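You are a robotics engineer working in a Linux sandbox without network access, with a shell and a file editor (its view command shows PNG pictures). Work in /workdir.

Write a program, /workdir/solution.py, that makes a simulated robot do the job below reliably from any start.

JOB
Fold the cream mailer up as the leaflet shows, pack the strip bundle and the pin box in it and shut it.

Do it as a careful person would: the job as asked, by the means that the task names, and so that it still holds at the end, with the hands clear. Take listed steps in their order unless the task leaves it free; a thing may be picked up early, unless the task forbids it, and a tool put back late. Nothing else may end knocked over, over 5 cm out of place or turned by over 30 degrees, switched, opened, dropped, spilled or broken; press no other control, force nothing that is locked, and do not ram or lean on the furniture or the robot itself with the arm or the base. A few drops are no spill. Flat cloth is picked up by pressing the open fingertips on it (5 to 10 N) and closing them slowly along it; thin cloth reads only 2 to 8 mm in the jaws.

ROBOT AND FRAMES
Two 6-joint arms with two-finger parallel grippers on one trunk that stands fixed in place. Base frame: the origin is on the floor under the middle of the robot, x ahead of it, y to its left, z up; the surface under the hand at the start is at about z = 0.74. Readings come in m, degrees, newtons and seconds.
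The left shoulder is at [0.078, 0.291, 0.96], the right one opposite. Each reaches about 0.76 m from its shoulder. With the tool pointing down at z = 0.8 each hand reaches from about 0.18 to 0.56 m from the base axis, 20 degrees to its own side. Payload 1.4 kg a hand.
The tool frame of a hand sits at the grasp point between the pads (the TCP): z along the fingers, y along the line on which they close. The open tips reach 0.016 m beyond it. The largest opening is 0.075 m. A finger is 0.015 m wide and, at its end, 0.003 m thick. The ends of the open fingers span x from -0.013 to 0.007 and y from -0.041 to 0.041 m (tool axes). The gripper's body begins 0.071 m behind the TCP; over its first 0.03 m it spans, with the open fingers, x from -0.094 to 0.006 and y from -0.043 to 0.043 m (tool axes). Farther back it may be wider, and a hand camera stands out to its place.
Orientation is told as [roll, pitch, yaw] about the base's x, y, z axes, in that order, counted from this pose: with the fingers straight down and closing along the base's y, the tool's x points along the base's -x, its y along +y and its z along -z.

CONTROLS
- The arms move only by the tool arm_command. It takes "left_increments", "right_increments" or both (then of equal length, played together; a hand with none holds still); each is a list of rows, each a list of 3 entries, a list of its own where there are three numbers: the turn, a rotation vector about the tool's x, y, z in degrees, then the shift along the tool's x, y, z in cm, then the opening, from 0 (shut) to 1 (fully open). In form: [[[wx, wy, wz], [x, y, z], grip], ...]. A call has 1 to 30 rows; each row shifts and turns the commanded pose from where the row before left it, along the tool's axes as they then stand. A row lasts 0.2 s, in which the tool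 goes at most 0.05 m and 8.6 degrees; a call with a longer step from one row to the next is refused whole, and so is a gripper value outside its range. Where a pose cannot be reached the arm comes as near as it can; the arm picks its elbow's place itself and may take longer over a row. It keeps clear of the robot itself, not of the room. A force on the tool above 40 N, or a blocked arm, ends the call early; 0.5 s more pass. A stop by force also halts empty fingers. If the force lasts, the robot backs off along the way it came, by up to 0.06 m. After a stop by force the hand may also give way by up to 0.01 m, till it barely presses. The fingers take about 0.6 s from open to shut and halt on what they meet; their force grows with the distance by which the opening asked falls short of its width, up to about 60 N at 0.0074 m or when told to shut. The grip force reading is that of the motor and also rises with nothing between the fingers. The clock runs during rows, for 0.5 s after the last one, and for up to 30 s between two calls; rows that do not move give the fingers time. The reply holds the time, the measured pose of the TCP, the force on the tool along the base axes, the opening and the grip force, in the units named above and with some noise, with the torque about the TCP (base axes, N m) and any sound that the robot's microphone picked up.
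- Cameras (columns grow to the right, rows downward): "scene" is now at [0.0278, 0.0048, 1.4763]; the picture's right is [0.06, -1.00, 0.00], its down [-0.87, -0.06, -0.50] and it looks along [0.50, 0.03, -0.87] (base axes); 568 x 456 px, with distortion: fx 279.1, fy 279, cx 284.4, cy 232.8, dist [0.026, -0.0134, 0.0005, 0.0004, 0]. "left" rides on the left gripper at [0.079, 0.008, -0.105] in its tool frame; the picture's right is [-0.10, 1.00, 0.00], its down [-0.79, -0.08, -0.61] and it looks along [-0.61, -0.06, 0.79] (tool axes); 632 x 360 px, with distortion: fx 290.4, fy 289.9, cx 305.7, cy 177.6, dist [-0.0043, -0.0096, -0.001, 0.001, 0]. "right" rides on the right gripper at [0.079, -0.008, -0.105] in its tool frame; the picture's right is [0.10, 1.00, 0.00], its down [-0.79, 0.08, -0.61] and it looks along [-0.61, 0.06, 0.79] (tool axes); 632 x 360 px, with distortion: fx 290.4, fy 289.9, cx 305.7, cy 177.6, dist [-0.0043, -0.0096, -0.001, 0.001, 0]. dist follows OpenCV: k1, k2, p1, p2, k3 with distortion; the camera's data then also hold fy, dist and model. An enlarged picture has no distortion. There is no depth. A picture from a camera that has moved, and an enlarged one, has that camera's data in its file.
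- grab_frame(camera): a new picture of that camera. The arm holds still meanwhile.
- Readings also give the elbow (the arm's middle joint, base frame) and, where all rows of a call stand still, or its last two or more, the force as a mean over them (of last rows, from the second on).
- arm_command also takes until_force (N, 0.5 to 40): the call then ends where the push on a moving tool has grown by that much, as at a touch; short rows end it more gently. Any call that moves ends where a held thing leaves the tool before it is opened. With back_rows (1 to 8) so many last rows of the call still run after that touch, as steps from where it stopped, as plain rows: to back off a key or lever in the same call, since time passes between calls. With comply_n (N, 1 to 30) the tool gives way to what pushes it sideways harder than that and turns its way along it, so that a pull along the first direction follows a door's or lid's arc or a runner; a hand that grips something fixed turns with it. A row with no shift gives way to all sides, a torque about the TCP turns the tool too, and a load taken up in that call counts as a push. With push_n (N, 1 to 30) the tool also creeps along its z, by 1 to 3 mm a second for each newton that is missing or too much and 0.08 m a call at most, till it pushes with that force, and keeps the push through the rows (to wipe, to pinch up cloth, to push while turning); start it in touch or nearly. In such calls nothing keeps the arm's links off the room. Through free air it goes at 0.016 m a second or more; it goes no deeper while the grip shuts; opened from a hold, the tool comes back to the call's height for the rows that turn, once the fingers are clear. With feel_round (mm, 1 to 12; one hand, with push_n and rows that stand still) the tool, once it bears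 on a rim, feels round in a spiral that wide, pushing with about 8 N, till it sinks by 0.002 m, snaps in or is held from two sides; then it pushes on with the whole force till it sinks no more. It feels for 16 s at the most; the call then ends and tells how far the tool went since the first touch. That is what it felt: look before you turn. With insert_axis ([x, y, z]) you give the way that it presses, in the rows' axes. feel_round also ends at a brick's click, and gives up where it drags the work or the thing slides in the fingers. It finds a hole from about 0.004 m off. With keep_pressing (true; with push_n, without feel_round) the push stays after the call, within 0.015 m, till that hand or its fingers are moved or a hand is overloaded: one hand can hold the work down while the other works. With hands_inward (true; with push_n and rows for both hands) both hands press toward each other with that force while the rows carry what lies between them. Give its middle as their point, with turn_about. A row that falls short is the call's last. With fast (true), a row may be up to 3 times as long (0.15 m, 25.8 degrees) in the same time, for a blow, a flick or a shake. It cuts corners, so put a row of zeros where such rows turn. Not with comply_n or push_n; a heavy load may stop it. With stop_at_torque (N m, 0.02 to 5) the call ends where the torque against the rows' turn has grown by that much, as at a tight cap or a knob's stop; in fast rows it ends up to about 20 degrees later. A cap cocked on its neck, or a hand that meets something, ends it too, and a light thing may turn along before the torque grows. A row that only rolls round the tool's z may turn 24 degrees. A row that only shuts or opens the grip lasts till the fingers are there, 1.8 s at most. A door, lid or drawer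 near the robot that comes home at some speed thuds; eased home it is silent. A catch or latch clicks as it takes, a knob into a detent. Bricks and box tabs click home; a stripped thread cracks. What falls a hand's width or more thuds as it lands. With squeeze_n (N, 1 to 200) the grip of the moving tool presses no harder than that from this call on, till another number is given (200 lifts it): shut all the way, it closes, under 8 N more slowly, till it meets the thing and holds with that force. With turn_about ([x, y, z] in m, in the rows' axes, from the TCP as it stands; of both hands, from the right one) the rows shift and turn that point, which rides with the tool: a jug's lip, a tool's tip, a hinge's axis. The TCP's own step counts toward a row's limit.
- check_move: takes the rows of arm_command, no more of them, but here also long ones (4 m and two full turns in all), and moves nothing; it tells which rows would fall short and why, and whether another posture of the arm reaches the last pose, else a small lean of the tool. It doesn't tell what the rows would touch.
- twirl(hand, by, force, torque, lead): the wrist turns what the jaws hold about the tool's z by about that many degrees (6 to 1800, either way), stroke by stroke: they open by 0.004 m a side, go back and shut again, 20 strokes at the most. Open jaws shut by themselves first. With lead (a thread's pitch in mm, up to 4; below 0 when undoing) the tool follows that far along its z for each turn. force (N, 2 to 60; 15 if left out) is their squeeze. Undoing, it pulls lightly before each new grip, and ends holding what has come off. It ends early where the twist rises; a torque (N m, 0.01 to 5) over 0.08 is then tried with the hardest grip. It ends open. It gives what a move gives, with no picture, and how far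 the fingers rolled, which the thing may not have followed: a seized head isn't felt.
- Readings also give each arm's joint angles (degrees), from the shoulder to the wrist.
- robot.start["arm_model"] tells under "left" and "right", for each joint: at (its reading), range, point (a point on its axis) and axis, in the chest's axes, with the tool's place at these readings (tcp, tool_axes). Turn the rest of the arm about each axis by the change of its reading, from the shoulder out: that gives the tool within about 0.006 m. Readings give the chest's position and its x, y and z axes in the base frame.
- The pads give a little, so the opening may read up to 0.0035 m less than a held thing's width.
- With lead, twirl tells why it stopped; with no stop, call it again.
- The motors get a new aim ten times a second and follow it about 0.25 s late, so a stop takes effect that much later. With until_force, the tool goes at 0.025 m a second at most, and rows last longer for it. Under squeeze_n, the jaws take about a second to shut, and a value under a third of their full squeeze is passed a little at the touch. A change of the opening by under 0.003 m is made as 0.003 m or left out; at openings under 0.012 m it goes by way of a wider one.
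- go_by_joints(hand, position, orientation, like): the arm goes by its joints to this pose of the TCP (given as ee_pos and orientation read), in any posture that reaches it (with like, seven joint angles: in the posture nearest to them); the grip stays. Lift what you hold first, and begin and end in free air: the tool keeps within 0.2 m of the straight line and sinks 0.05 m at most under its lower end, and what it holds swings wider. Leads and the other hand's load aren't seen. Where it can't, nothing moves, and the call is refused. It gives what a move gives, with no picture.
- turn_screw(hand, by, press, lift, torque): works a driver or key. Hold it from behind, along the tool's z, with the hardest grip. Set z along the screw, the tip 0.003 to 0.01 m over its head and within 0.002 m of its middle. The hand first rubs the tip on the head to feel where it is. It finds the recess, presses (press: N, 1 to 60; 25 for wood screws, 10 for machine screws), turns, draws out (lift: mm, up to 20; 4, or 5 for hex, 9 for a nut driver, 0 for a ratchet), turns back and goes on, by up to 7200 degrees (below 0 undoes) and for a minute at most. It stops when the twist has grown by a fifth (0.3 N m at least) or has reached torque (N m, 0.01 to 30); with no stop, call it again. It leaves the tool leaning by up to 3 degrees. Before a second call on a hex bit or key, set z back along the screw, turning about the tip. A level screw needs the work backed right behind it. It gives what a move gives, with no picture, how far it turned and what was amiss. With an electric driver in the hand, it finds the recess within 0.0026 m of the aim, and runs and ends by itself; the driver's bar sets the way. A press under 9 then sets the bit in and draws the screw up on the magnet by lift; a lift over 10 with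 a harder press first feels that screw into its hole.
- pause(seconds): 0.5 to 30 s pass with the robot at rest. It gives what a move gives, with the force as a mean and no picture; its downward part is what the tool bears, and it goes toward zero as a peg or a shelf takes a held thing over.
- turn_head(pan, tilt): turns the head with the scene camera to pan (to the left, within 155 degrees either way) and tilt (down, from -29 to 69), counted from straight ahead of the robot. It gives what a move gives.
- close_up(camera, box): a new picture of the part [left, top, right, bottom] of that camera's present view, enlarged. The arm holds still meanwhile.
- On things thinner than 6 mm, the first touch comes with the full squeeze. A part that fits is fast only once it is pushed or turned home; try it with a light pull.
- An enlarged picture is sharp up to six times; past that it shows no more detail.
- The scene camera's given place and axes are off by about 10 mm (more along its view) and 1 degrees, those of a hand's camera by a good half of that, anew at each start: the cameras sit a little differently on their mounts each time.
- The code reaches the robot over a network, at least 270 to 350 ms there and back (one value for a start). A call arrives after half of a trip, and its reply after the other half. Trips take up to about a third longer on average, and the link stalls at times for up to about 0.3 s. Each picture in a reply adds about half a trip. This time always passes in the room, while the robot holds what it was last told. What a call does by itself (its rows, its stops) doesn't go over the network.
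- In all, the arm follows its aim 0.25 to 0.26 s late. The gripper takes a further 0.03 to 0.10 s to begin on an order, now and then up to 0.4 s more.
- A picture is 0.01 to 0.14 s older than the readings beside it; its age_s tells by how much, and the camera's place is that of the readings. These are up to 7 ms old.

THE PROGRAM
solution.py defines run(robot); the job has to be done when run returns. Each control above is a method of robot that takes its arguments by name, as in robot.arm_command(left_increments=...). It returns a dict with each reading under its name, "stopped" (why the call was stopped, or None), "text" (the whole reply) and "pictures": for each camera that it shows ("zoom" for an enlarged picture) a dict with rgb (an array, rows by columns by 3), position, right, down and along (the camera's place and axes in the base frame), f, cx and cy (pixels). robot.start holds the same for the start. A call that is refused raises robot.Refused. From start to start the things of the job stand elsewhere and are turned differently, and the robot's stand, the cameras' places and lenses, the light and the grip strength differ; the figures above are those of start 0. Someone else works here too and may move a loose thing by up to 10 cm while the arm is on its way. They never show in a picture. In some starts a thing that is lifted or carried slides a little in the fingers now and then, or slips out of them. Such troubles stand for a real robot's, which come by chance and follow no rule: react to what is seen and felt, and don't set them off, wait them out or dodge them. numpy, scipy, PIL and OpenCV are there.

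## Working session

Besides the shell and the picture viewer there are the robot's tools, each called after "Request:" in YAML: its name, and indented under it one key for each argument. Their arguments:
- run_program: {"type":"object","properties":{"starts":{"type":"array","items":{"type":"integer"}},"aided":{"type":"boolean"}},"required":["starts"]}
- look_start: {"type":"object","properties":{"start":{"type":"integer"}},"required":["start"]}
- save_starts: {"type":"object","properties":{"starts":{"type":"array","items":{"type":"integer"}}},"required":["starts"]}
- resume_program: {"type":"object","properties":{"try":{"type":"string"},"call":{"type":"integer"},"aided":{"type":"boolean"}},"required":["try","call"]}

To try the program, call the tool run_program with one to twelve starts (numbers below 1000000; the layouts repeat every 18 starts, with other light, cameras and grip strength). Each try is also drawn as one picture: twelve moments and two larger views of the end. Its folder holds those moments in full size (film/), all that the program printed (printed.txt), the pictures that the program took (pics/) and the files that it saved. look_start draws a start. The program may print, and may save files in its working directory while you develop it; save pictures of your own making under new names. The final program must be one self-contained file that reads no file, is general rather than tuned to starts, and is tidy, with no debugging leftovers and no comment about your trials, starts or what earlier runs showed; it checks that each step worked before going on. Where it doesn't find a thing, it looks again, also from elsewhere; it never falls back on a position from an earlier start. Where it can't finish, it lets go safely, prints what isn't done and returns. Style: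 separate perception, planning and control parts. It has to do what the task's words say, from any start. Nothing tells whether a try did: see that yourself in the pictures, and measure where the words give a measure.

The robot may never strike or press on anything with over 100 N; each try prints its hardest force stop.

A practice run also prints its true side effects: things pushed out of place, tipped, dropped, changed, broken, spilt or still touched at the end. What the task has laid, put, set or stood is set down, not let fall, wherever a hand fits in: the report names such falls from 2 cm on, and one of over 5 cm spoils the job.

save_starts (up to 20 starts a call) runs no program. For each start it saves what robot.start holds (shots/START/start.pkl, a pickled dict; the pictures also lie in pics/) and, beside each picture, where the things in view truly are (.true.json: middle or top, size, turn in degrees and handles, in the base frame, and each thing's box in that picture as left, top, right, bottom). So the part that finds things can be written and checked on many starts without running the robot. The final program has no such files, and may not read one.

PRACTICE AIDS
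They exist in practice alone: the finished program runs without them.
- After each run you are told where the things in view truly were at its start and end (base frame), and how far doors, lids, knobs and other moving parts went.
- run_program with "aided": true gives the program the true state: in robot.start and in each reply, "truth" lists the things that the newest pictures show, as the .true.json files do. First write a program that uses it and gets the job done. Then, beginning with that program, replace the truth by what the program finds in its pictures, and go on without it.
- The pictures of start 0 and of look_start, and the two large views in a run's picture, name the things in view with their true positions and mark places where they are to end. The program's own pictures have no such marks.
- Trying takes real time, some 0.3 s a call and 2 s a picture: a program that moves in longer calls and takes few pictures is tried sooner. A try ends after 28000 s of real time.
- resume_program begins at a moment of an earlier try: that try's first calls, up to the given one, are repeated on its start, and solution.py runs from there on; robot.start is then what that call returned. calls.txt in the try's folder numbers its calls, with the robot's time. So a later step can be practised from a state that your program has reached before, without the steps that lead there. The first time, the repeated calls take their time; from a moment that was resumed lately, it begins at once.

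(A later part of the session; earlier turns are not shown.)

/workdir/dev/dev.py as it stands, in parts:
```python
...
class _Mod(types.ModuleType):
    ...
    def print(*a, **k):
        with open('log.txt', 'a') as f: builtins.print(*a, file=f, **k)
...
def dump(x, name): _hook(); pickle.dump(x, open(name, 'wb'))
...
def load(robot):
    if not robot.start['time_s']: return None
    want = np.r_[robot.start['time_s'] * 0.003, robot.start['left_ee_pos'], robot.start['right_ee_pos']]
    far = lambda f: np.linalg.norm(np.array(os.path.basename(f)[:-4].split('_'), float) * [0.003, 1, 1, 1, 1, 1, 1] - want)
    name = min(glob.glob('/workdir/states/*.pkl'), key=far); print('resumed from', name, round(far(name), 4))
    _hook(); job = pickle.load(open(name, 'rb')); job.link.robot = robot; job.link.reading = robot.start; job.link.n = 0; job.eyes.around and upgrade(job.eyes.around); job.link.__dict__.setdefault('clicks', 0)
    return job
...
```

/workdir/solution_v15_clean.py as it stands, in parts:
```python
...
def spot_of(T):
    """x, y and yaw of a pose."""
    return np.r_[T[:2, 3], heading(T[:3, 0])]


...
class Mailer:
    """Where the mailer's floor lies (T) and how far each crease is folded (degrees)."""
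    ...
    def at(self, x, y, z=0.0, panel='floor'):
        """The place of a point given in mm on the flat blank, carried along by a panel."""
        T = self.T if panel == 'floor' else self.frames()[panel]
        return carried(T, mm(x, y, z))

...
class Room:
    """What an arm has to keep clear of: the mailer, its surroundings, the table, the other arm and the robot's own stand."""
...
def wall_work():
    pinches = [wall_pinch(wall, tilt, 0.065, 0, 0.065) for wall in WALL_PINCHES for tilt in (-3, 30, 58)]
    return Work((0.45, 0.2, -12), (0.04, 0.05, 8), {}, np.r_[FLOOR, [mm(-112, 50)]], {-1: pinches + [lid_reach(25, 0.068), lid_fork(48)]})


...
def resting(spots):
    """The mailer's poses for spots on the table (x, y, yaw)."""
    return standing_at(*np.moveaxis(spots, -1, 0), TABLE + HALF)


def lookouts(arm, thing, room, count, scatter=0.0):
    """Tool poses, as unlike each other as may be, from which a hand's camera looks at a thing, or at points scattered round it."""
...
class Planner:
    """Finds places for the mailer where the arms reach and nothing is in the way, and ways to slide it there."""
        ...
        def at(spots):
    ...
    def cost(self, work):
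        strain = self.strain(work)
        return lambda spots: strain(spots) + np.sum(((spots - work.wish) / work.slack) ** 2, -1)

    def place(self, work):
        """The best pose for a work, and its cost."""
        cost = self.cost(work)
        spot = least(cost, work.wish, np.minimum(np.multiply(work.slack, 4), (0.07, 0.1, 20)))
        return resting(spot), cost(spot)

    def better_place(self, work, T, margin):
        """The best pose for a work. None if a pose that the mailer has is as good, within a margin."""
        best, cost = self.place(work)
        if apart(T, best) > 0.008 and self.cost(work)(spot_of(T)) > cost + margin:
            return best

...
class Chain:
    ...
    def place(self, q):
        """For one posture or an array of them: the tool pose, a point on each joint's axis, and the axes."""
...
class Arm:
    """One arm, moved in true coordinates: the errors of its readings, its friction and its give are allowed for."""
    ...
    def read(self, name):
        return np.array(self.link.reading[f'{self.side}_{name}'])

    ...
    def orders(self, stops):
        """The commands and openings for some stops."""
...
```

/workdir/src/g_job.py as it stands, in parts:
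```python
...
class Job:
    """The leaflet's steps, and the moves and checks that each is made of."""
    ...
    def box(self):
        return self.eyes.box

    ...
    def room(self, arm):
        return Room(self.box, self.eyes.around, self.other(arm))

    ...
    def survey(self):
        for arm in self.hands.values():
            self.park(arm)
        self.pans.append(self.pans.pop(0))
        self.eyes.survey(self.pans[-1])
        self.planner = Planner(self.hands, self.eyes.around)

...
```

```bash
cd /workdir; cat src/e_arm.py src/c_watch.py; cat runs/096_start122/printed.txt; cat runs/096_start122/calls.txt | cut -c1-200 | head -60
```

```text
# ================================================================ control

JOINTS = [0, 1, 3, 4, 5, 6]                                # the readings that belong to real joints
GAIN = np.array([80.0, 80, 80, 10, 10, 10])                # N m per radian of lag
FRICTION = np.array([0.4, 0.85, 0.55, 0.65, 0.55, 0.5])    # degrees by which a joint trails its command
PLATFORM = (0.167, 0.86)                                   # the robot's own platform reaches so far ahead and so high
LEEWAY = 8                                                 # mm or degrees by which a stop may lie out of reach
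PLAY = np.array([0.155, 0, 0, 0, 0, 0])                    # degrees by which a link trails its motor


class Chain:
    """An arm's joints as the robot describes them."""

    def __init__(self, model, chest):
        self.zero = np.array(model['at'])[JOINTS]
        self.limits = np.array(model['range'])[JOINTS]
        self.points = np.array(model['point'])[JOINTS] + chest
        self.axes = np.array([unit(model['axis'][j]) for j in JOINTS])
        U, _, V = np.linalg.svd(np.array(model['tool_axes']).T)
        self.tool = pose(U @ V, np.array(model['tcp']) + chest)
        tool, points, axes = self.place(np.array([0, 0, 90, 90, 90, 0.0]))
        wrist = np.r_[points[5, :2], points[4, 2]]
        forearm = points[3] - points[2]
        self.root = np.r_[points[0, :2], points[1, 2]]
        self.wrist = carried(inverse(tool), wrist)
        self.links = [points[1, 0] - points[0, 0], points[2, 2] - points[1, 2], np.linalg.norm(forearm), points[3, 2] - wrist[2]]
        self.crank = math.atan2(forearm[2], forearm[0])
        self.sense = np.sign([axes[0, 2], 1, 1, 1, axes[4, 0], axes[5, 2]])

    def place(self, q):
        """For one posture or an array of them: the tool pose, a point on each joint's axis, and the axes."""
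        T, points, axes = np.broadcast_to(np.eye(4), q.shape[:-1] + (4, 4)), [], []
        for k, (point, axis) in enumerate(zip(self.points, self.axes)):
            points.append(T[..., :3, :3] @ point + T[..., :3, 3])
            axes.append(T[..., :3, :3] @ axis)
            T = T @ swung(axis, q[..., k] - self.zero[k], point)
        return T @ self.tool, np.stack(points, -2), np.stack(axes, -2)

    def solve(self, T, offset):
        """Readings for tool poses (one or an array), and the degrees to spare: below 0 out of reach."""
        R = T[..., :3, :3]
        wrist = T[..., :3, 3] + R @ self.wrist - self.root
        yaw = np.arctan2(wrist[..., 1], wrist[..., 0])
        out = np.stack([np.cos(yaw), np.sin(yaw), 0 * yaw], -1)
        along, aside = np.sum(R[..., 2] * out, -1), np.sum(R[..., 2] * np.cross(Z, out), -1)
        pitch = np.arctan2(along, -R[..., 2, 2])
        normal = out * np.cos(pitch)[..., None] + Z * np.sin(pitch)[..., None]
        roll = np.arctan2(np.sum(R[..., 1] * normal, -1), -np.sum(R[..., 0] * normal, -1))
        r = np.hypot(wrist[..., 0], wrist[..., 1]) - self.links[0] - self.links[3] * np.sin(pitch)
        h = wrist[..., 2] + self.links[3] * np.cos(pitch)
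        upper, fore, d = self.links[1], self.links[2], np.hypot(r, h)
        cosine = (d * d - upper ** 2 - fore ** 2) / (2 * upper * fore)
        bend = np.arccos(np.clip(cosine, -1, 1))
        shoulder = np.arctan2(r, h) - np.arctan2(fore * np.sin(bend), upper + fore * np.cos(bend))
        elbow = bend + self.crank
        q = np.degrees(np.stack([yaw, shoulder, elbow, -pitch - shoulder - elbow, np.arcsin(np.clip(aside, -1, 1)), -roll], -1))
        q = q * self.sense + [0, 0, 0, 180, 90, 0] - offset
        spare = np.minimum(q - self.limits[:, 0], self.limits[:, 1] - q).min(-1)
        return q, np.minimum(spare, (upper + fore - d) / MM - 4)


class Link:
    """The robot, with its latest readings."""

    def __init__(self, robot):
        self.robot, self.reading, self.arms, self.clicks = robot, robot.start, [], 0

    def call(self, name, **arguments):
        try:
            reply = getattr(self.robot, name)(**arguments)
        except self.robot.Refused as refusal:
            raise Trouble(f'{name} was refused: {refusal}') from refusal
        if 'left_ee_pos' in reply:
            self.reading = reply
        self.clicks += ''.join(re.findall(r'heard:.*', reply['text'])).count('click')
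        return reply

    def drive(self, orders, **options):
        """Plays commanded postures and openings ({arm: (postures, openings)}, of equal length) in as few calls as may be."""
        goals = {arm: arm.chain.place(np.clip(postures, *arm.chain.limits.T))[0] for arm, (postures, _) in orders.items()}
        widths = {arm: openings for arm, (_, openings) in orders.items()}
        done, total = 0, len(next(iter(goals.values())))
        while done < total:
            rows, sources = {arm: [] for arm in goals}, []
            for i in range(done, total):
                count = math.ceil(max(max(1, np.linalg.norm(goal[i, :3, 3] - arm.aim[:3, 3]) / 0.048,
                                          angle_between(arm.aim, goal[i]) / 8.3) for arm, goal in goals.items()))
                if len(sources) + count > 30:
                    break
                sources += [i] * count
                for arm, goal in goals.items():
                    arm.width = float(np.clip(widths[arm][i], 0, OPEN))
                    for T in [between(arm.aim, goal[i], (k + 1) / count) for k in range(count)]:
                        D, arm.aim = inverse(arm.aim) @ T, T
                        rows[arm].append([np.degrees(turn_vector(D[:3, :3])).tolist(), (100 * D[:3, 3]).tolist(), arm.width / OPEN])
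            reply = self.call('arm_command', **{f'{arm.side}_increments': rows[arm] for arm in goals}, **options)
            stopped, done = reply['stopped'] or '', sources[-1] + 1
            shortfalls = re.findall(r'short by ([\d.]+) m and ([\d.]+) degrees', reply['text'])
            if 'left the tool' in stopped:
                # A stop sets what is commanded of both arms to where they are; both take up their orders again.
                row = re.search(r'row (\d+)', stopped)
                done = sources[int(row.group(1)) - 1] if row else done - 1
                for arm in self.arms:
                    goals.setdefault(arm, np.tile(arm.aim, (total, 1, 1)))
                    widths.setdefault(arm, [arm.width] * total)
                    arm.aim, arm.adrift = arm.chain.place(arm.read('joint angles')[JOINTS])[0], True
            elif stopped or 'would meet' in reply['text'] or any(float(far) > 0.008 or float(turned) > 6 for far, turned in shortfalls):
                for arm in self.arms if stopped else goals:
                    arm.take_up()
                    arm.adrift = True
                raise Trouble(f'the arm was stopped: {stopped or "out of reach"}')
            elif shortfalls:
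                for arm in goals:
                    arm.adrift = True


class Arm:
    """One arm, moved in true coordinates: the errors of its readings, its friction and its give are allowed for."""

    def __init__(self, link, side):
        self.link, self.side = link, side
        link.arms.append(self)
        start = link.reading
        self.chain = Chain(start['arm_model'][side], np.array(start['chest position']))
        self.base = self.chain.points[0] * [1, 1, 0]
        self.offset, self.stand, self.lead = np.zeros(6), np.eye(4), np.zeros(6)
        self.mount = inverse(self.pose()) @ View(start['pictures'][side]).told
        self.width = float(self.read('width'))
        self.adrift, self.load = False, np.zeros((0, 4))
        self.take_up()

    def read(self, name):
        return np.array(self.link.reading[f'{self.side}_{name}'])

    def angles(self):
        return self.read('joint angles')[JOINTS] - PLAY * np.clip(self.lead / FRICTION, -1, 1)

    def pose_at(self, q):
        return self.stand @ self.chain.place(q + self.offset)[0]

    def pose(self):
        return self.pose_at(self.angles())

    def take_up(self):
        """Takes the present posture for what is wanted and commanded."""
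        self.lead = np.zeros(6)
        self.wanted = self.angles()
        self.aim = self.chain.place(self.wanted)[0]
        self.last = Stop(self.pose(), self.width)

    def regain(self):
        """After a stop the commanded pose is known only roughly; in free air it is set outright."""
        roll, pitch, yaw = Rotation.from_matrix(self.aim[:3, :3] * [-1, 1, -1]).as_euler('xyz', degrees=True)
        self.link.call('go_by_joints', hand=self.side, position=self.aim[:3, 3].tolist(), orientation=[roll, pitch, yaw],
                       like=self.read('joint angles').tolist())
        self.adrift = False

    def miss(self):
        """How far the fingertips are from where they are wanted."""
        return np.linalg.norm(carried(self.pose(), TIP) - carried(self.pose_at(self.wanted), TIP))

    def solve(self, T):
        """The readings at which the tool truly has these poses, and the degrees to spare."""
        return self.chain.solve(inverse(self.stand) @ T, self.offset)

    def give(self, q, push, at):
        """How far each joint has to be commanded past its place for the tool to exert a force."""
        T, points, axes = self.chain.place(q + self.offset)
        return np.degrees(np.cross(axes, carried(T, at) - points) @ push / GAIN)

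    def balls(self, postures, width):
        """The hand and the arm in some postures as balls (x, y, z, radius); the hand's come first."""
        T, points, _ = self.chain.place(np.atleast_2d(postures) + self.offset)
        hand = np.r_[hand_balls(width), self.load]
        limbs = [points[:, a] + s * (points[:, b] - points[:, a]) for a, b, count in ((4, 3, 2), (3, 2, 6), (2, 1, 4))
                 for s in np.arange(count) / count]
        centres = np.concatenate([carried(T, hand[:, :3]), np.stack(limbs, 1)], 1)
        radii = np.r_[hand[:, 3], np.full(len(limbs), 0.045)]
        return np.dstack([carried(self.stand, centres), np.tile(radii, (len(T), 1))])

    def off_stand(self, balls):
        """How far sets of balls keep from the robot's platform and from this arm's foot."""
        at = carried(inverse(self.stand), balls[..., :3])
        foot = np.maximum(np.linalg.norm((at - self.base)[..., :2], axis=-1) - 0.075, at[..., 2] - 1.0)
        return (np.minimum(np.maximum(at[..., 0] - PLATFORM[0], at[..., 2] - PLATFORM[1]), foot) - balls[..., 3]).min(-1)

    def leeway(self, T, around, low=True, width=0.03):
        """For an array of tool poses: the least of what the joints have to spare (degrees) and of the hand's clearances (mm)."""
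        hand = hand_balls(width)
        centres = carried(T, hand[:, :3])
        balls = np.concatenate([centres, np.broadcast_to(hand[:, 3:], centres.shape[:-1] + (1,))], -1)
        gap = np.minimum(self.off_stand(balls), (around.clearance(centres, low) - hand[:, 3]).min(-1))
        return np.minimum(self.solve(T)[1], gap / MM)

    def commands(self, postures, extras=0):
        """What to command for a run of postures: each is led by the joints' friction."""
        commands = []
        for q in postures:
            self.lead = np.clip(self.lead + 4 * (q - self.wanted), -FRICTION, FRICTION)
            self.wanted = q
            commands.append(q + self.lead)
        return np.array(commands) + extras

    def orders(self, stops):
        """The commands and openings for some stops."""
        postures, spare = self.solve(np.array([stop.T for stop in stops]))
        if spare.min() < -LEEWAY:
            raise Trouble(f'the {self.side} arm does not reach')
        gives = np.array([self.give(q, stop.push, stop.at) for q, stop in zip(postures, stops)])
        self.last = stops[-1]
        return self.commands(postures, gives), [stop.width for stop in stops]

    def follow(self, stops, **options):
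        """Runs through stops, one to a row."""
        self.link.drive({self: self.orders(stops)}, **options)

    def swing(self, postures, width):
        """Goes through postures by the joints."""
        way = [self.wanted]
        for q in postures:
            a, far = way[-1], np.linalg.norm(self.pose_at(q)[:3, 3] - self.pose_at(way[-1])[:3, 3])
            count = math.ceil(max(1, far / 0.036, np.abs(q - a).max() / 7))
            way += [a + s * (q - a) for s in np.r_[np.arange(1, count), count - 0.3, count] / count]
        self.last = Stop(self.pose_at(way[-1]), width)
        self.link.drive({self: (self.commands(way[1:]), [width] * len(way[1:]))})

    def calibrate(self, sightings):
        """Fits the joints' offsets and the arm's stand to pairs of readings and true camera poses."""
        def apply(x):
            self.offset, self.stand = 3 * x[:6], twist(x[6:] * spread((0.3, 0.3, 1.4), (18, 14, 4)), self.base + Z)

        def misfit(x):
            apply(x)
            misses = [untwist(T, self.pose_at(q) @ self.mount, carried(self.pose_at(q), TIP)) for q, T in sightings]
            return np.r_[(np.array(misses) / spread(0.25, 0.8)).ravel(), x]

        apply(least_squares(misfit, np.zeros(12), loss='soft_l1', f_scale=3).x)


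# ================================================================ perception: keeping track of things

class Eyes:
    """The cameras, and what they have shown of the mailer, the items and their surroundings."""

    def __init__(self, link):
        self.link, self.tints, self.items = link, {}, {}
        self.head = self.box = self.around = None

    def masked(self, view, camera):
        for arm in self.link.arms:
            if arm.side != camera:
                view.hide_balls(arm.balls(arm.angles(), arm.width)[0])
        if camera not in self.tints:
            self.tints[camera] = view.table_tint(self.box.slabs() if self.box else ())
        return view.weigh(self.tints[camera])

    def from_head(self, about, radius=0.22):
        """An enlarged picture of the space round a point from the head's camera."""
        half = self.head.f[0] * radius / self.head.local(about)[2]
        middle = np.clip(self.head.project(about), half, self.head.size - half)
        view = View(self.link.call('close_up', camera='scene', box=np.r_[middle - half, middle + half].astype(int).tolist())['pictures']['zoom'])
        view.T, view.spread = self.head.T @ inverse(self.head.told) @ view.told, spread(0.1, 2.5)
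        return self.masked(view, 'scene')

    def from_hand(self, arm):
        """A picture from a hand's camera, placed by the arm's calibration, with the hand itself masked."""
        view = View(self.link.call('grab_frame', camera=arm.side)['pictures'][arm.side])
        view.T = arm.pose() @ arm.mount
        view.hide([carried(arm.pose(), part) for part in hand_parts(float(arm.read('width')))[:9]])
        return self.masked(view, arm.side)

    def survey(self, pan):
        """Finds the flat blank, puts the head's camera right by it, and maps what stands round it."""
        self.link.call('turn_head', pan=pan, tilt=60)
        self.head = self.masked(View(self.link.call('grab_frame', camera='scene')['pictures']['scene']), 'scene')
        box = find_mailer(Mailer(resting(np.array([0.42, 0.15, 0]))), self.head, 0.3, 180)
        view = self.from_head(box.at(0, 60), 0.28)
        view.spread = spread(1, 10)
        box = fit_mailer(box, [view], spread((1e-3, 1e-3, 5), (30, 30, 1e-3)), {}, (20, 14, 10, 6, 4, 3, 2, 2))
        if box.borne_out() < 0.7 or box.support[0][0] < 100:
            raise Trouble('the mailer is not to be seen')
        self.box, self.head.T = box, view.T @ inverse(view.told) @ self.head.told
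        self.items = {name: find_item(name, self.head, standing_at(0.4, -0.15, 0, ON_TRAY), 0.3) for name in ITEMS}
        if any(T is None for T in self.items.values()):
            raise Trouble('a thing to pack is not to be seen')
        self.around = Surroundings(self.head, box, self.items.values())

    def look(self, arm=None, ranges=None):
        """Brings the mailer's place, and the creases with a range of angles given, up to date. Tells how far it had moved."""
        before, ranges = self.box, ranges or {}
        views = [self.from_head(before.at(0, 40, 50))] + ([self.from_hand(arm)] if arm else [])
        best, merit = refit(before, views, ranges), lambda box: box.support[0][0] - 0.4 * box.support[0][1]
        if best.borne_out() < 0.6:
            best = max(best, refit(find_mailer(before, views[0], 0.13, 60), views, ranges), key=merit)
        if best.borne_out() < 0.45:
            found = find_mailer(before, self.from_head(before.at(0, 40), 0.5), 0.3, 90)
            best = max(best, refit(found, [self.from_head(found.at(0, 40, 50))], ranges), key=merit)
        if best.borne_out() < 0.35:
            raise Trouble('the mailer is not to be made out')
        self.box = best
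        return apart(before.T, best.T)

    def find(self, name, arm=None):
        """Where an item lies: by a hand's camera if one is given and shows it, else by the head's, near its last place or anywhere. None if none does."""
        last = self.items[name]
        pictures = [lambda: self.from_head(last[:3, 3]), lambda: self.from_head(np.array([0.4, 0, TABLE]), 0.5)]
        for take, reach in zip(([lambda: self.from_hand(arm)] + pictures)[arm is None:], (0.06, 0.15, 0.5)[arm is None:]):
            view = take()
            view.hide([slab for panel, slab in zip(NAMES, self.box.slabs()) if panel in ('front', 'outer+', 'outer-')])
            T = find_item(name, view, last, reach)
            if T is not None:
                T[2, 3] = ON_TRAY if self.around.to_low[self.around.cells(T[:3, 3])] < 0 else ON_TABLE
                T[:3, 3] = view.on_plane(view.project(T[:3, 3] * [1, 1, 0] + Z * last[2, 3]), T[2, 3])
                self.items[name] = T
                return T

    def measure_mount(self, arm):
        """Puts a hand's camera right by where its open fingers show."""
        mount = fit_mount(View(self.link.call('grab_frame', camera=arm.side)['pictures'][arm.side]), arm.mount, float(arm.read('width')))
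        arm.mount = arm.mount if mount is None else mount

    def sight(self, arm, rough):
        """Where a hand's camera truly is, told from its picture of the flat blank. None if that does not show well."""
        view, rng = self.from_hand(arm), np.random.default_rng(1)
        told = view.T.copy()
        view.spread = spread(4, 20) if rough else spread(1.5, 6)
        starts = [twist(rng.normal(size=6) * spread(2.5, 4), told[:3, 3]) @ told for _ in range(6)]
        for view.T in [told, self.box.T @ inverse(find_mailer(self.box, view, 0.05, 9).T) @ told] + starts:
            if fit_mailer(self.box, [view], np.full(6, 1e-6), {}, (40, 30, 20, 14, 10, 6, 4, 3, 2, 2)[0 if rough else 2:]).borne_out() > 0.7:
                return view.T


calibrate the right arm: the right camera does not make out the mailer
calibrate the right arm: the right camera does not make out the mailer
calibrate the right arm: the right camera does not make out the mailer
calibrate the right arm: the right camera does not make out the mailer
calibrate the right arm: the right camera does not make out the mailer
calibrate the right arm: the right camera does not make out the mailer
Not done: calibrate the right arm; raise the front wall; raise the back wall; fold the right ears in; roll the right wall; fold the left ears in; roll the left wall; pack the strip bundle; pack the pin box; fold the tuck flap; fold the left wing; fold the right wing; shut the lid
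1 2.7 s arm_command
2 5.9 s arm_command
3 7.4 s turn_head
4 7.7 s grab_frame
5 8.3 s close_up
6 11.6 s arm_command
7 11.8 s grab_frame
8 12.3 s grab_frame
9 18.7 s arm_command
10 18.9 s grab_frame
11 22.1 s arm_command
12 22.3 s grab_frame
13 25.4 s arm_command
14 25.6 s grab_frame
15 32.8 s arm_command
16 35.2 s arm_command
17 35.5 s grab_frame
18 38.6 s arm_command
19 38.9 s grab_frame
20 43.0 s arm_command
21 43.3 s close_up
22 50.8 s arm_command
23 53.2 s arm_command
24 53.5 s grab_frame
25 53.9 s grab_frame
26 56.6 s arm_command
27 56.9 s grab_frame
28 64.1 s arm_command
29 67.7 s arm_command
30 69.1 s arm_command
31 70.5 s arm_command
32 70.7 s close_up
33 77.9 s arm_command
34 81.5 s arm_command
35 81.8 s grab_frame
36 82.2 s grab_frame
37 89.3 s arm_command
38 92.9 s arm_command
39 94.3 s arm_command
40 95.7 s arm_command
41 96.0 s close_up
42 103.3 s arm_command
43 106.9 s arm_command
44 107.2 s grab_frame
45 107.7 s grab_frame
46 114.8 s arm_command
47 118.4 s arm_command
48 119.8 s arm_command
49 121.1 s arm_command
50 121.4 s close_up
51 128.6 s arm_command
52 132.2 s arm_command
53 132.5 s grab_frame
54 132.9 s grab_frame
55 140.0 s arm_command
56 143.6 s arm_command
57 145.0 s arm_command
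58 146.4 s arm_command
59 146.7 s close_up
60 153.9 s arm_command
```

```bash
cd /workdir; cat src/d_plan.py; cat tmp/dry.py; cat lib.py; cat dev/s1.py; cat brief.sh
```

```text
# ================================================================ planning: stops and free ways
OPEN = 0.075

# One stop on a hand's way: tool pose, opening, and the force it is to exert at a point of the tool.
Stop = namedtuple('Stop', 'T width push at', defaults=(np.zeros(3), TIP))


def line(a, b, step=0.02, degrees=6.0, least=1):
    """The stops from one stop (left out) to another."""
    count = math.ceil(max(least, np.linalg.norm(b.T[:3, 3] - a.T[:3, 3]) / step, angle_between(a.T, b.T) / degrees))
    shares = np.arange(1, count + 1) / count
    return [Stop(between(a.T, b.T, s), a.width + s * (b.width - a.width), a.push + s * (b.push - a.push), b.at) for s in shares]


def through(stops, step=0.02, degrees=6.0):
    """The stops along straight lines through some stops, the first left out."""
    return [stop for a, b in zip(stops, stops[1:]) for stop in line(a, b, step, degrees)]


def moved(stop, by):
    return stop._replace(T=shifted(stop.T, by), push=np.zeros(3))


def backed(stop, distance):
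    """The stop drawn back along the fingers."""
    return moved(stop, -stop.T[:3, 2] * distance)


def placed(T, stops):
    """Stops given in a frame, in the base frame."""
    return [Stop(T @ stop.T, stop.width, T[:3, :3] @ stop.push, stop.at) for stop in stops]


def tool_axes(along, camera):
    """The tool's turn with the fingers along one direction and the camera's side toward another."""
    z = unit(along)
    x = unit(camera - z * (camera @ z))
    return np.c_[x, np.cross(z, x), z]


def tool_at(R, place, point=TIP):
    """The tool pose that puts a point of the tool at a place."""
    return pose(R, place - R @ point)


def upright(toward):
    """The fingers straight down, with the camera's side toward a direction."""
    return tool_axes(-Z, toward * [1, 1, 0])


def hand_balls(width):
    """The gripper as balls (x, y, z, radius) in the tool frame."""
    half = width / 2 / MM
    rings = [(13, (-6, 3), 1.5, 4), (3, (-14, -6, 2), 2.5, 5), (-10, (-24, -12, 0), 4, 7), (-27, (-36, -19, -2), 8, 10),
             (-48, (-68, -47, -26, -6), 12, 14)]
    balls = [(x, side * (half + y), z, r) for z, xs, y, r in rings for x in xs for side in (1, -1)]
    balls += [(x, y * max(33, half + 10), -77, 19) for x in (-81, -56, -32, -7) for y in (-1, -0.33, 0.33, 1)]
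    balls += [(-44, 0, z, 38) for z in (-115, -145, -175)] + [(85, 0, -115, 23), (52, 0, -123, 14), (22, 0, -123, 14)]
    return np.array(balls) * MM


class Room:
    """What an arm has to keep clear of: the mailer, its surroundings, the table, the other arm and the robot's own stand."""

    def __init__(self, mailer, around, other):
        self.tree, self.around, self.other = cKDTree(mailer.cloud()), around, other.balls(other.wanted, other.width)[0]

    def gaps(self, arm, postures, width):
        balls = arm.balls(postures, width)
        centres, radii = balls[..., :3], balls[..., 3]
        to_other = (cdist(centres.reshape(-1, 3), self.other[:, :3]) - self.other[:, 3]).min(1).reshape(radii.shape)
        gaps = np.array([self.tree.query(centres, distance_upper_bound=0.12)[0] - HALF, self.around.clearance(centres),
                         centres[..., 2] - TABLE, to_other - 0.005]) - radii
        return np.minimum(gaps.min((0, 2)), arm.off_stand(balls[:, :-4]))

    def route(self, arm, goal, width):
        """Postures that lead to a goal posture with nothing touched on the way, and with as wide a margin as may be."""
        rng = np.random.default_rng(0)
        for margin in (0.015, 0.012, 0.008, 0.004, 0.002):
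            way = self.search(arm, [arm.wanted, goal], width, margin, rng)
            if way is not None:
                return way
        raise Trouble(f'no free way for the {arm.side} arm')

    def search(self, arm, ends, width, margin, rng):
        """The shortest way between two postures through a scatter of others; near its ends it may be as tight as they are. None if there is none."""
        need = min(margin, self.gaps(arm, np.array(ends), width).min() - (0.018 - margin))
        poses = []
        for T in arm.pose_at(np.array(ends)):
            down = upright(arm.base - T[:3, 3])
            poses += [shifted(T, Z * h - T[:3, 2] * back) for h, back in ((0.04, 0), (0.1, 0), (0.18, 0), (0, 0.05), (0.06, 0.08))]
            poses += [pose(R, np.r_[T[:2, 3], z]) for R in (down, between(T, pose(down, Z), 0.5)[:3, :3]) for z in (0.93, 1.03)]
            poses += [twist(rng.normal(size=6) * spread(20, 60), T[:3, 3]) @ shifted(T, 0.1 * Z) for _ in range(15)]
        laden, (a, b) = len(arm.load) > 0, arm.pose_at(np.array(ends))[:, :3, 3]
        for s in np.linspace(0.2, 0.8, 20 * laden):    # a load is carried low, by the shortest way
            poses.append(pose(arm.pose_at(ends[0] + s * (ends[1] - ends[0]))[:3, :3], a + s * (b - a) + rng.normal((0, 0, 0.015), 0.015)))
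        postures, spare = arm.solve(np.array(poses))
        postures = postures[spare > 3]
        nodes = np.vstack([ends, postures[self.gaps(arm, postures, width) > margin]]) if len(postures) else np.array(ends)
        tips = arm.pose_at(nodes)[:, :3, 3]
        steps = np.maximum(cdist(tips, tips) / 0.012, cdist(nodes, nodes, 'chebyshev') / 2.5)
        cost, clear = steps + 6 + laden * cdist(tips, tips) / 0.002, set()
        while True:
            lengths, before = shortest_path(cost, indices=0, return_predecessors=True)
            if np.isinf(lengths[1]):
                return None
            way = [1]
            while way[0]:
                way.insert(0, before[way[0]])
            for a, b in set(zip(way, way[1:])) - clear:
                shares = np.linspace(0, 1, int(steps[a, b]) + 3)[:, None]
                near_end = np.minimum(np.where(a == 0, shares, 9), np.where(b == 1, 1 - shares, 9))[:, 0] * steps[a, b]
                if np.all(self.gaps(arm, nodes[a] + shares * (nodes[b] - nodes[a]), width) > np.minimum(margin, need + 0.002 * near_end)):
                    clear.add((a, b))
                else:
                    cost[a, b] = np.inf
            if set(zip(way, way[1:])) <= clear:
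                return nodes[way[1:]]


"""dry run of the whole job on the 18 layouts with a perfect robot; argv: layouts, noise seeds"""
from lib import *
import lib,sys,time,copy
G=lib.__dict__
hands0,lay=pickle.load(open('tmp/ar.pkl','rb'))
REAL=pickle.load(open('tmp/real.pkl','rb'))
def case(k,seed):
    '''seed 0: the start's own calibration; others: a calibration of another start'''
    same=[s for s in sorted(REAL) if s%18==k]; ks=sorted(REAL)
    h,S,T,its=REAL[same[seed%len(same)]] if same else (REAL[ks[k%len(ks)]][0],*lay[k])
    if seed: h=REAL[ks[np.random.default_rng(seed*100+k).integers(len(ks))]][0]
    return h,upgrade(S),T,its
Planner.place=lib._place; Job.play=lib._play
class FakeLink:
    def __init__(s): s.arms=[]; s.n=0; s.clicks=0; s.t=0; s.reading={}; s.gap=(9,None); s.spare=(99,[])
    def call(s,name,**k): s.n+=1; s.t+=k.get('seconds',1)
    def drive(s,orders,**o):
        s.n+=1; s.clicks+=2*(o.get("squeeze_n")==4)
        for arm,(q,w) in orders.items():
            arm.width=float(np.clip(w[-1],0,OPEN)); s.reading[arm.side+'_width']=arm.width
            B=arm.balls(q,arm.width); C=s.around.clearance(B[...,:3],low=not(s.picking))-B[...,3]; g=min(C.min(),arm.off_stand(B[:,:-4]).min())
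            if g<s.gap[0]: s.gap=(g,[f.name for f in traceback.extract_stack()[2:-2]]+[str(B[np.unravel_index(C.argmin(),C.shape)].round(2))+str(C.argmin()%C.shape[1]) if g==C.min() else 'stand'])
        s.t+=.2*len(w)+1
Arm.angles=lambda s: s.wanted
_orders=Arm.orders
def orders(s,stops):
    sp=s.solve(np.array([x.T for x in stops]))[1].min()
    if sp<s.link.spare[0]: s.link.spare=(sp,[f.name for f in traceback.extract_stack()[2:-1] if f.name not in('play','follow','<dictcomp>','<lambda>')])
    return _orders(s,stops)
Arm.orders=orders
def dry(k,seed,verbose=False):
    rng=np.random.default_rng(seed); hands0,S,T,its=case(k,seed)
    job=Job.__new__(Job); job.link=L=FakeLink(); L.around=S; L.picking=False; job.hands=copy.deepcopy(hands0); job.left,job.right=job.hands[-1],job.hands[1]
    for a in job.hands.values(): a.link=L; L.arms.append(a); a.load=np.zeros((0,4)); a.width=OPEN; a.adrift=False
    job.eyes=E=Eyes(L); E.box=Mailer(T); E.around=S; E.items=dict(its); job.grips={}; job.planner=None
    for n,v in dict(done=set(),packed=set(),pans=[12,0,25]).items(): setattr(job,n,v)
    def look(arm=None,ranges=None):
        L.t+=2; E.box.T=swung(Z,rng.normal()*.7*(seed>0),E.box.T[:3,3])@shifted(E.box.T,rng.normal(size=3)*[.003,.003,0]*(seed>0))
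        a=E.box.angles
        if ranges and 'ear_b+' in ranges and a['ear_b+']>50: a['back']=68+rng.normal()*2*(seed>0)
        for n in ranges or {}:
            if n[:3] in('ear','win') and a[n]>50: a[n]=93
        return 0.
    E.look=look; E.find=lambda name,arm=None: E.items[name]
    def gripped(arm,what): job.grips[arm]=what
    job.gripped=gripped
    for a in job.hands.values(): job.park(a)
    job.planner=Planner(job.hands,S); L.gap=(9,None); out=''
    for i,(text,_,step) in enumerate(job.steps()):
        args=step.args
        if i==0: continue
        L.picking='pack' in text
        try:
            if 'calibrate' in text:
                for P in lookouts(args[0],job.box.at(0,45),job.room(args[0]),6,.065): job.go(args[0],Stop(P,OPEN))
                job.park(args[0])
            else: step()
        except Trouble as e:
            return job,f'FAIL {i} {e} '+' '.join(f'{f.name}:{f.lineno}' for f in traceback.extract_tb(e.__traceback__)[1:])+f' {spot_of(job.box.T)}'
    return job,f'ok calls {L.n} t {L.t:.0f}'
if __name__=='__main__':
    ks=eval(sys.argv[1]); seeds=eval(sys.argv[2])
    for k in ks:
        for seed in seeds:
            t0=time.time(); job,r=dry(k,seed); g=job.link.gap
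            print(k,seed,r,'| gap %.0f'%(g[0]*1000),'/'.join(g[1][-3:]),'| spare %.0f'%job.link.spare[0],'/'.join(job.link.spare[1][-2:]),flush=True)
import glob as _g
for _f in sorted(_g.glob('/workdir/src/*.py'))+['/workdir/dev/dev.py']: exec(compile(open(_f).read(),_f,'exec'))
def grid(ims,cols,out='/workdir/tmp/a.png'):
    h=max(i.shape[0] for i in ims); w=max(i.shape[1] for i in ims); W=np.zeros((h*((len(ims)+cols-1)//cols),w*cols,3),np.uint8)
    for k,i in enumerate(ims): W[k//cols*h:k//cols*h+i.shape[0],k%cols*w:k%cols*w+i.shape[1]]=i
    cv2.imwrite(out,W[...,::-1])
def state(run,k):
    """the job as pickled at checkpoint k of a run"""
    d=glob.glob(f'/workdir/runs/{run}*')[0]; L=open(d+'/log.txt').read()
    n=re.search(rf'checkpoint {k}: call \d+ (\S+)',L)
    _hook(); return pickle.load(open('/workdir/states/'+n.group(1),'rb'))
def run(robot):
    steps(robot, 99, verbose=range(99), fix=False)
#!/bin/bash
# brief.sh [run]: troubles of the newest run(s)
cd /workdir; p=${1:-$(ls runs | tail -1 | cut -d_ -f1)}
for d in runs/${p}_*; do echo "=== $d"; awk '/^--- /{s=$0} /TROUBLE/{print s; print; getline; print; next} /GAVE UP|^END|while clearing|Error/{print}' $d/log.txt | cut -c1-${W:-220} | head -${N:-14}; grep -A8 Traceback $d/printed.txt | tail -6 | cut -c1-200; done
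```

Request:
save_starts:
  starts: [122,104]

```text
shots/122: start.pkl, pics/000_scene.true.json, pics/000_right.true.json, pics/000_left.true.json
shots/104: start.pkl, pics/000_scene.true.json, pics/000_right.true.json, pics/000_left.true.json
```

```bash
cd /workdir; ls runs/096_start122 runs/096_start122/pics | head -50; cat src/c_vision.py | sed -n 1,400p | grep -n "class Surroundings" ; sed -n '/^class Surroundings/,$p' src/c_vision.py; ls shots | tr '\n' ' '
```

```text
runs/096_start122:
calls.txt
film
film.png
pics
printed.txt
solution.py

runs/096_start122/pics:
000_left.json
000_left.png
000_right.json
000_right.png
000_scene.json
000_scene.png
005_scene.json
005_scene.png
006_zoom.json
006_zoom.png
008_left.json
008_left.png
009_left.json
009_left.png
012_left.json
012_left.png
014_left.json
014_left.png
017_left.json
017_left.png
021_left.json
021_left.png
024_left.json
024_left.png
026_zoom.json
026_zoom.png
030_right.json
030_right.png
031_right.json
031_right.png
034_right.json
034_right.png
041_zoom.json
041_zoom.png
045_right.json
045_right.png
046_right.json
046_right.png
053_zoom.json
053_zoom.png
057_right.json
333:class Surroundings:
class Surroundings:
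    """What else stands on the table, from a picture of it all, and the front edge.

    What lies round the items is low; what hides the view far back is tall; the rest are heaps."""
    LOW, HEAP, TALL, STEP = TABLE + 0.028, TABLE + 0.075, TABLE + 0.3, 0.004

    def __init__(self, view, mailer, items):
        self.xs, self.ys = np.arange(0.1, 0.95, self.STEP), np.arange(-0.6, 0.8, self.STEP)
        places = lattice(self.xs, self.ys, [TABLE])[:, :, 0]
        uv, x = view.project(places), places[..., 0]
        on_mailer = ndimage.binary_dilation(view.cover(mailer.slabs()), iterations=4)
        seen = view.open_at(uv) & (view.sample(on_mailer.astype(float), uv) == 0)
        light, warm = view.sample(view.light, uv), view.sample(view.warm, uv)
        marks = seen & ((ndimage.gaussian_gradient_magnitude(light, 1) > 0.035) | (np.abs(warm) > 0.1))
        middle = seen & (np.abs(places[..., 1] - 0.1) < 0.38)
        barred = (np.sum(marks & middle, 1) > 0.7 * middle.sum(1)) & (self.xs < 0.35)
        self.front = self.xs[barred].max(initial=self.xs[0])
        closed = ndimage.binary_fill_holes(ndimage.binary_closing(marks & (x > self.front + 0.01), iterations=4))
        solid = closed & ndimage.binary_dilation(ndimage.binary_opening(closed, np.ones((9, 9))), iterations=5)
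        labels, _ = ndimage.label(solid)
        near_items = cdist(places.reshape(-1, 3), [T[:3, 3] for T in items]).min(1).reshape(x.shape) < 0.06
        low = solid & np.isin(labels, labels[near_items]) | near_items
        behind, bearing = solid & ~low & (x > 0.4), np.degrees(np.arctan2(places[..., 1] - view.T[1, 3], x - view.T[0, 3]))
        tall = behind & np.isin(np.rint(bearing), np.rint(bearing[behind & (x > 0.87), None]) + np.arange(-3, 4))
        self.to_low, self.to_heap, self.to_tall = map(self.distances, (low, behind, tall))

    def distances(self, mask):
        """How far each cell is from a mask; below zero inside it."""
        return (ndimage.distance_transform_edt(~mask) - ndimage.distance_transform_edt(mask)) * self.STEP

    def cells(self, points):
        return tuple(np.clip(np.rint((points[..., k] - axis[0]) / self.STEP).astype(int), 0, len(axis) - 1) for k, axis in enumerate((self.xs, self.ys)))

    def clearance(self, points, low=True):
        """How far points are from these things, or from all but the low ones."""
        cells, kinds = self.cells(points), [(self.to_tall, self.TALL), (self.to_heap, self.HEAP)] + low * [(self.to_low, self.LOW)]
        gaps = [(far[cells], points[..., 2] - top) for far, top in kinds]
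        return np.min([np.where(above > 0, np.hypot(np.maximum(beside, 0), above), beside) for beside, above in gaps], 0)


0 1 10 104 11 12 122 13 14 15 16 17 2 3 4 5 6 7 8 9 
```

```bash
cd /workdir; cat > tmp/lo.py <<'E'
from lib import *
import lib,copy,json
REAL=pickle.load(open('tmp/real.pkl','rb'))
print(sorted(REAL))
class R: 
    class Refused(Exception): pass
def job_for(n):
    r=R(); r.start=pickle.load(open(f'shots/{n}/start.pkl','rb')); return Job(r)
def pic(d,name):
    j=json.load(open(f'{d}/pics/{name}.json')); j['rgb']=cv2.imread(f'{d}/pics/{name}.png')[...,::-1]; return j
d='runs/096_start122'
print(open(d+'/pics/005_scene.json').read()[:600])
job=job_for(122)
def call(name,**k):
    if name=='grab_frame': return {'pictures':{'scene':pic(d,'005_scene')}}
    if name=='close_up': return {'pictures':{'zoom':pic(d,'006_zoom')}}
job.link.call=call
def drive(orders,**o):
    for arm,(q,w) in orders.items(): arm.width=w[-1]
job.link.drive=drive
Arm.angles=lambda s:s.wanted
job.survey()
print(spot_of(job.box.T))
print('better',job.planner.better_place(wall_work(),job.box.T,10), job.planner.place(wall_work())[1], job.planner.cost(wall_work())(spot_of(job.box.T)))
for arm in (job.left,job.right):
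    print(arm.side,len(lookouts(arm,job.box.at(0,45),job.room(arm),800,.065)))
job.link.call=job.link.drive=None; job.link.robot=None
pickle.dump((job.hands,job.box,job.eyes.around),open('tmp/s122.pkl','wb'))
E
PYTHONPATH=. python3 tmp/lo.py; cat shots/122/pics/000_scene.true.json | head -40
```

```text
{"time_s": 0.0, "things": [{"name": "cream mailer", "centre": [0.474, 0.283, 0.741], "size": [0.186, 0.113, 0.003], "yaw": 10.0, "tilt": 0, "foot_top_z": [0.74, 0.743], "box": [273, 179, 318, 223]}, {"name": "strip bundle", "centre": [0.447, -0.03, 0.756], "size": [0.115, 0.038, 0.017], "yaw": 90.0, "tilt": 0, "foot_top_z": [0.748, 0.765], "box": [353, 230, 392, 257]}, {"name": "cream mailer inside", "top": [0.473, 0.287, 0.743], "size": [0.142, 0.086], "yaw": 10.0}, {"name": "pin box", "centre": [0.537, -0.03, 0.756], "size": [0.075, 0.045, 0.017], "yaw": 83.0, "tilt": 0, "foot_top_z": [0.748, 0.765], "box": [369, 212, 395, 235]}, {"name": "cream mailer left outer wall", "centre": [0.353, 0.263, 0.741], "moves": "turns", "axis": [-0.17, 0.99, 0.0], "pivot": [0.382, 0.268, 0.741], "now": -0.0, "shut_open": [90.0, 0.0], "box": [266, 213, 301, 238]}, {"name": "cream mailer left wall top", "centre": [0.32, 0.257, 0.741], "moves": "turns", "axis": [-0.17, 0.99, 0.0], "pivot": [0.324, 0.258, 0.741], "now": 0.0, "shut_open": [90.0, 0.0], "box": [266, 227, 295, 239]}, {"name": "cream mailer left back ear", "centre": [0.346, 0.347, 0.741], "handles": [[0.328, 0.34, 0.741]], "moves": "turns", "axis": [-0.17, 0.99, 0.0], "pivot": [0.37, 0.354, 0.741], "now": 0.0, "shut_open": [90.0, 0.0], "box": [256, 208, 272, 224]}, {"name": "cream mailer left inner wall", "centre": [0.288, 0.251, 0.741], "handles": [[0.267, 0.248, 0.741]], "moves": "turns", "axis": [-0.17, 0.99, 0.0], "pivot":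 [0.317, 0.256, 0.741], "now": 0.0, "shut_open": [90.0, 0.0], "box": [260, 229, 294, 252]}, {"name": "cream mailer left front ear", "centre": [0.375, 0.181, 0.741], "handles": [[0.355, 0.181, 0.741]], "moves": "turns", "axis": [-0.17, 0.99, 0.0], "pivot": [0.4, 0.183, 0.741], "now": -0.0, "shut_open": [90.0, 0.0], "box": [298, 223, 317, 240]}, {"name": "cream mailer back wall", "centre": [0.459, 0.368, 0.741], "moves": "turns", "axis": [0.99, 0.17, 0.0], "pivot": [0.464, 0.339, 0.741], "now": -0.0, "shut_open": [90.0, 0.0], "box": [258, 173, 288, 213]}, {"name": "cream mailer left lid wing", "centre": [0.342, 0.435, 0.741], "handles": [[0.32, 0.443, 0.741]], "moves": "turns", "axis": [-0.17, 0.99, 0.0], "pivot": [0.364, 0.436, 0.741], "now": 0.0, "shut_open": [90.0, 0.0], "box": [233, 198, 258, 212]}, {"name": "cream mailer front wall", "centre": [0.488, 0.199, 0.741], "moves": "turns", "axis": [-0.99, -0.17, 0.0], "pivot": [0.483, 0.228, 0.741], "now": 0.0, "shut_open": [90.0, 0.0], "box": [301, 186, 332, 229]}, {"name": "cream mailer lid", "centre": [0.445, 0.451, 0.741], "moves": "turns", "axis": [0.99, 0.17, 0.0], "pivot": [0.454, 0.397, 0.741], "now": -0.0, "shut_open": [90.0, 0.0], "box": [233, 172, 277, 207]}, {"name": "cream mailer right back ear", "centre": [0.572, 0.386, 0.741], "handles": [[0.592, 0.386, 0.741]], "moves": "turns", "axis": [0.17, -0.99, 0.0], "pivot": [0.548, 0.384, 0.741], "now": 0.0, "shut_open": [90.0, 0.0], "box": [278, 167, 294, 177]}, {"name": "cream mailer right outer wall", "centre": [0.595, 0.304, 0.741], "moves": "turns", "axis": [0.17, -0.99, 0.0], "pivot": [0.566, 0.299, 0.741], "now": -0.0, "shut_open": [90.0, 0.0], "box": [297, 169, 323, 185]}, {"name": "cream mailer tuck flap", "centre": [0.431, 0.531, 0.741], "handles": [[0.428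, 0.549, 0.741]], "moves": "turns", "axis": [0.99, 0.17, 0.0], "pivot": [0.435, 0.505, 0.741], "now": -0.0, "shut_open": [90.0, 0.0], "box": [224, 165, 251, 196]}]}Traceback (most recent call last):
  File "/workdir/tmp/lo.py", line 1, in <module>
    from lib import *
  File "/workdir/lib.py", line 2, in <module>
    for _f in sorted(_g.glob('/workdir/src/*.py'))+['/workdir/dev/dev.py']: exec(compile(open(_f).read(),_f,'exec'))
                                                                            ~~~~^^^^^^^^^^^^^^^^^^^^^^^^^^^^^^^^^^^^
  File "/workdir/src/a_geo.py", line 15, in <module>
    import cv2
ModuleNotFoundError: No module named 'cv2'
```

```bash
cd /workdir; echo "PP=$PYTHONPATH"; PYTHONPATH=$PYTHONPATH:. python3 tmp/lo.py
```

```text
[0, 3, 4, 5, 7, 9, 10, 11, 12, 15, 16, 17, 18, 20, 23, 34]
{"position": [0.0266, 0.0154, 1.4764], "right": [0.2086, -0.978, 0.0], "down": [-0.847, -0.1806, -0.5], "along": [0.489, 0.1043, -0.866], "f": 229.5, "cx": 284.4, "cy": 232.8, "fy": 229.5, "dist": [0.026, -0.0134, 0.0005, 0.0004, 0], "model": "radial", "age_s": 0.026}
survey [(344, 351)] [0.47 0.27 8.91] front 0.232 [None, None]
[0.47 0.27 8.91]
     place [0.45, 0.2, -12.0] 0 strain 0
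better [[ 0.98  0.21  0.    0.45]
 [-0.21  0.98  0.    0.2 ]
 [ 0.    0.    1.    0.74]
 [ 0.    0.    0.    1.  ]] 0.0 155.4002158381438
left 240
right 2
```

```bash
cd /workdir; cat > tmp/lo2.py <<'E'
from lib import *
import lib,copy,json
Planner.place=lib._place
hands,box,S=pickle.load(open('tmp/s122.pkl','rb'))
P=Planner(hands,S); R=hands[1]; L=hands[-1]
def count(spot,arm=R,other=L):
    b=Mailer(resting(np.array(spot,float)))
    return len(lookouts(arm,b.at(0,45),Room(b,S,other),800,.065)), np.linalg.norm((b.at(0,45)-arm.base)[:2])
cost=P.cost(wall_work())
for k in range(18):
    t=json.load(open(f'shots/{k}/pics/000_scene.true.json'))['things']; m=[x for x in t if x['name']=='cream mailer']
    if not m: print(k,'not in view'); continue
    m=m[0]; s=np.array([*m['centre'][:2],m['yaw']])
    print(k,s,'cost %.0f'%cost(s),'plain %.0f'%np.sum(((s-wall_work().wish)/wall_work().slack)**2),'right %d d=%.3f'%count(s),'left %d d=%.3f'%count(s,L,R))
for y in (.16,.18,.2,.22,.24,.26,.28):
    print(y,[('%d/%.2f'%count((x,y,-12))) for x in (.41,.43,.45,.47,.49)])
E
python3 tmp/lo2.py
```

```text
0 [  0.31   0.16 -86.  ] cost 13067 plain 99 right 58 d=0.548 left 228 d=0.322
1 [   0.45    0.21 -110.  ] cost 93100 plain 150 right 15 d=0.662 left 208 d=0.447
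2 [ 0.41  0.2  61.  ] cost 6397 plain 84 right 38 d=0.607 left 242 d=0.318
3 [0.46 0.07 5.  ] cost 18616 plain 11 right 38 d=0.578 left 199 d=0.440
4 [   0.33    0.28 -105.  ] cost 28366 plain 147 right 21 d=0.649 left 239 d=0.312
5 [ 0.45  0.24 -5.  ] cost 2 plain 2 right 5 d=0.709 left 241 d=0.397
6 [ 0.51  0.18 74.  ] cost 18050 plain 118 right 26 d=0.638 left 224 d=0.419
7 [  0.43   0.18 -87.  ] cost 63598 plain 88 right 23 d=0.633 left 219 d=0.431
8 [  0.34   0.29 -81.  ] cost 25484 plain 84 right 10 d=0.679 left 250 d=0.329
9 [  0.45   0.04 -14.  ] cost 10445 plain 10 right 47 d=0.555 left 174 d=0.450
10 [  0.32   0.18 -25.  ] cost 6213 plain 14 right 40 d=0.590 left 203 d=0.287
11 [  0.47   0.14 -21.  ] cost 2839 plain 3 right 22 d=0.646 left 212 d=0.441
12 [0.4  0.21 9.  ] cost 233 plain 9 right 26 d=0.645 left 255 d=0.332
13 [  0.36   0.18 -30.  ] cost 2066 plain 10 right 37 d=0.612 left 250 d=0.331
14 [ 0.47  0.28 10.  ] cost 112 plain 11 right 1 d=0.747 left 236 d=0.407
15 [   0.33    0.17 -126.  ] cost 50012 plain 212 right 68 d=0.539 left 236 d=0.344
16 [  0.36   0.23 -33.  ] cost 609 plain 12 right 21 d=0.661 left 250 d=0.331
17 [ 0.43  0.25 24.  ] cost 260 plain 22 right 10 d=0.691 left 257 d=0.354
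0.16 ['36/0.62', '32/0.63', '26/0.64', '21/0.66', '14/0.67']
0.18 ['32/0.64', '27/0.65', '22/0.66', '14/0.67', '12/0.68']
0.2 ['24/0.65', '18/0.66', '14/0.67', '11/0.69', '7/0.70']
0.22 ['15/0.67', '13/0.68', '10/0.69', '6/0.70', '5/0.71']
0.24 ['11/0.69', '6/0.70', '5/0.71', '5/0.72', '2/0.73']
0.26 ['5/0.70', '5/0.71', '3/0.72', '1/0.74', '1/0.75']
0.28 ['5/0.72', '2/0.73', '1/0.74', '1/0.75', '1/0.76']
```

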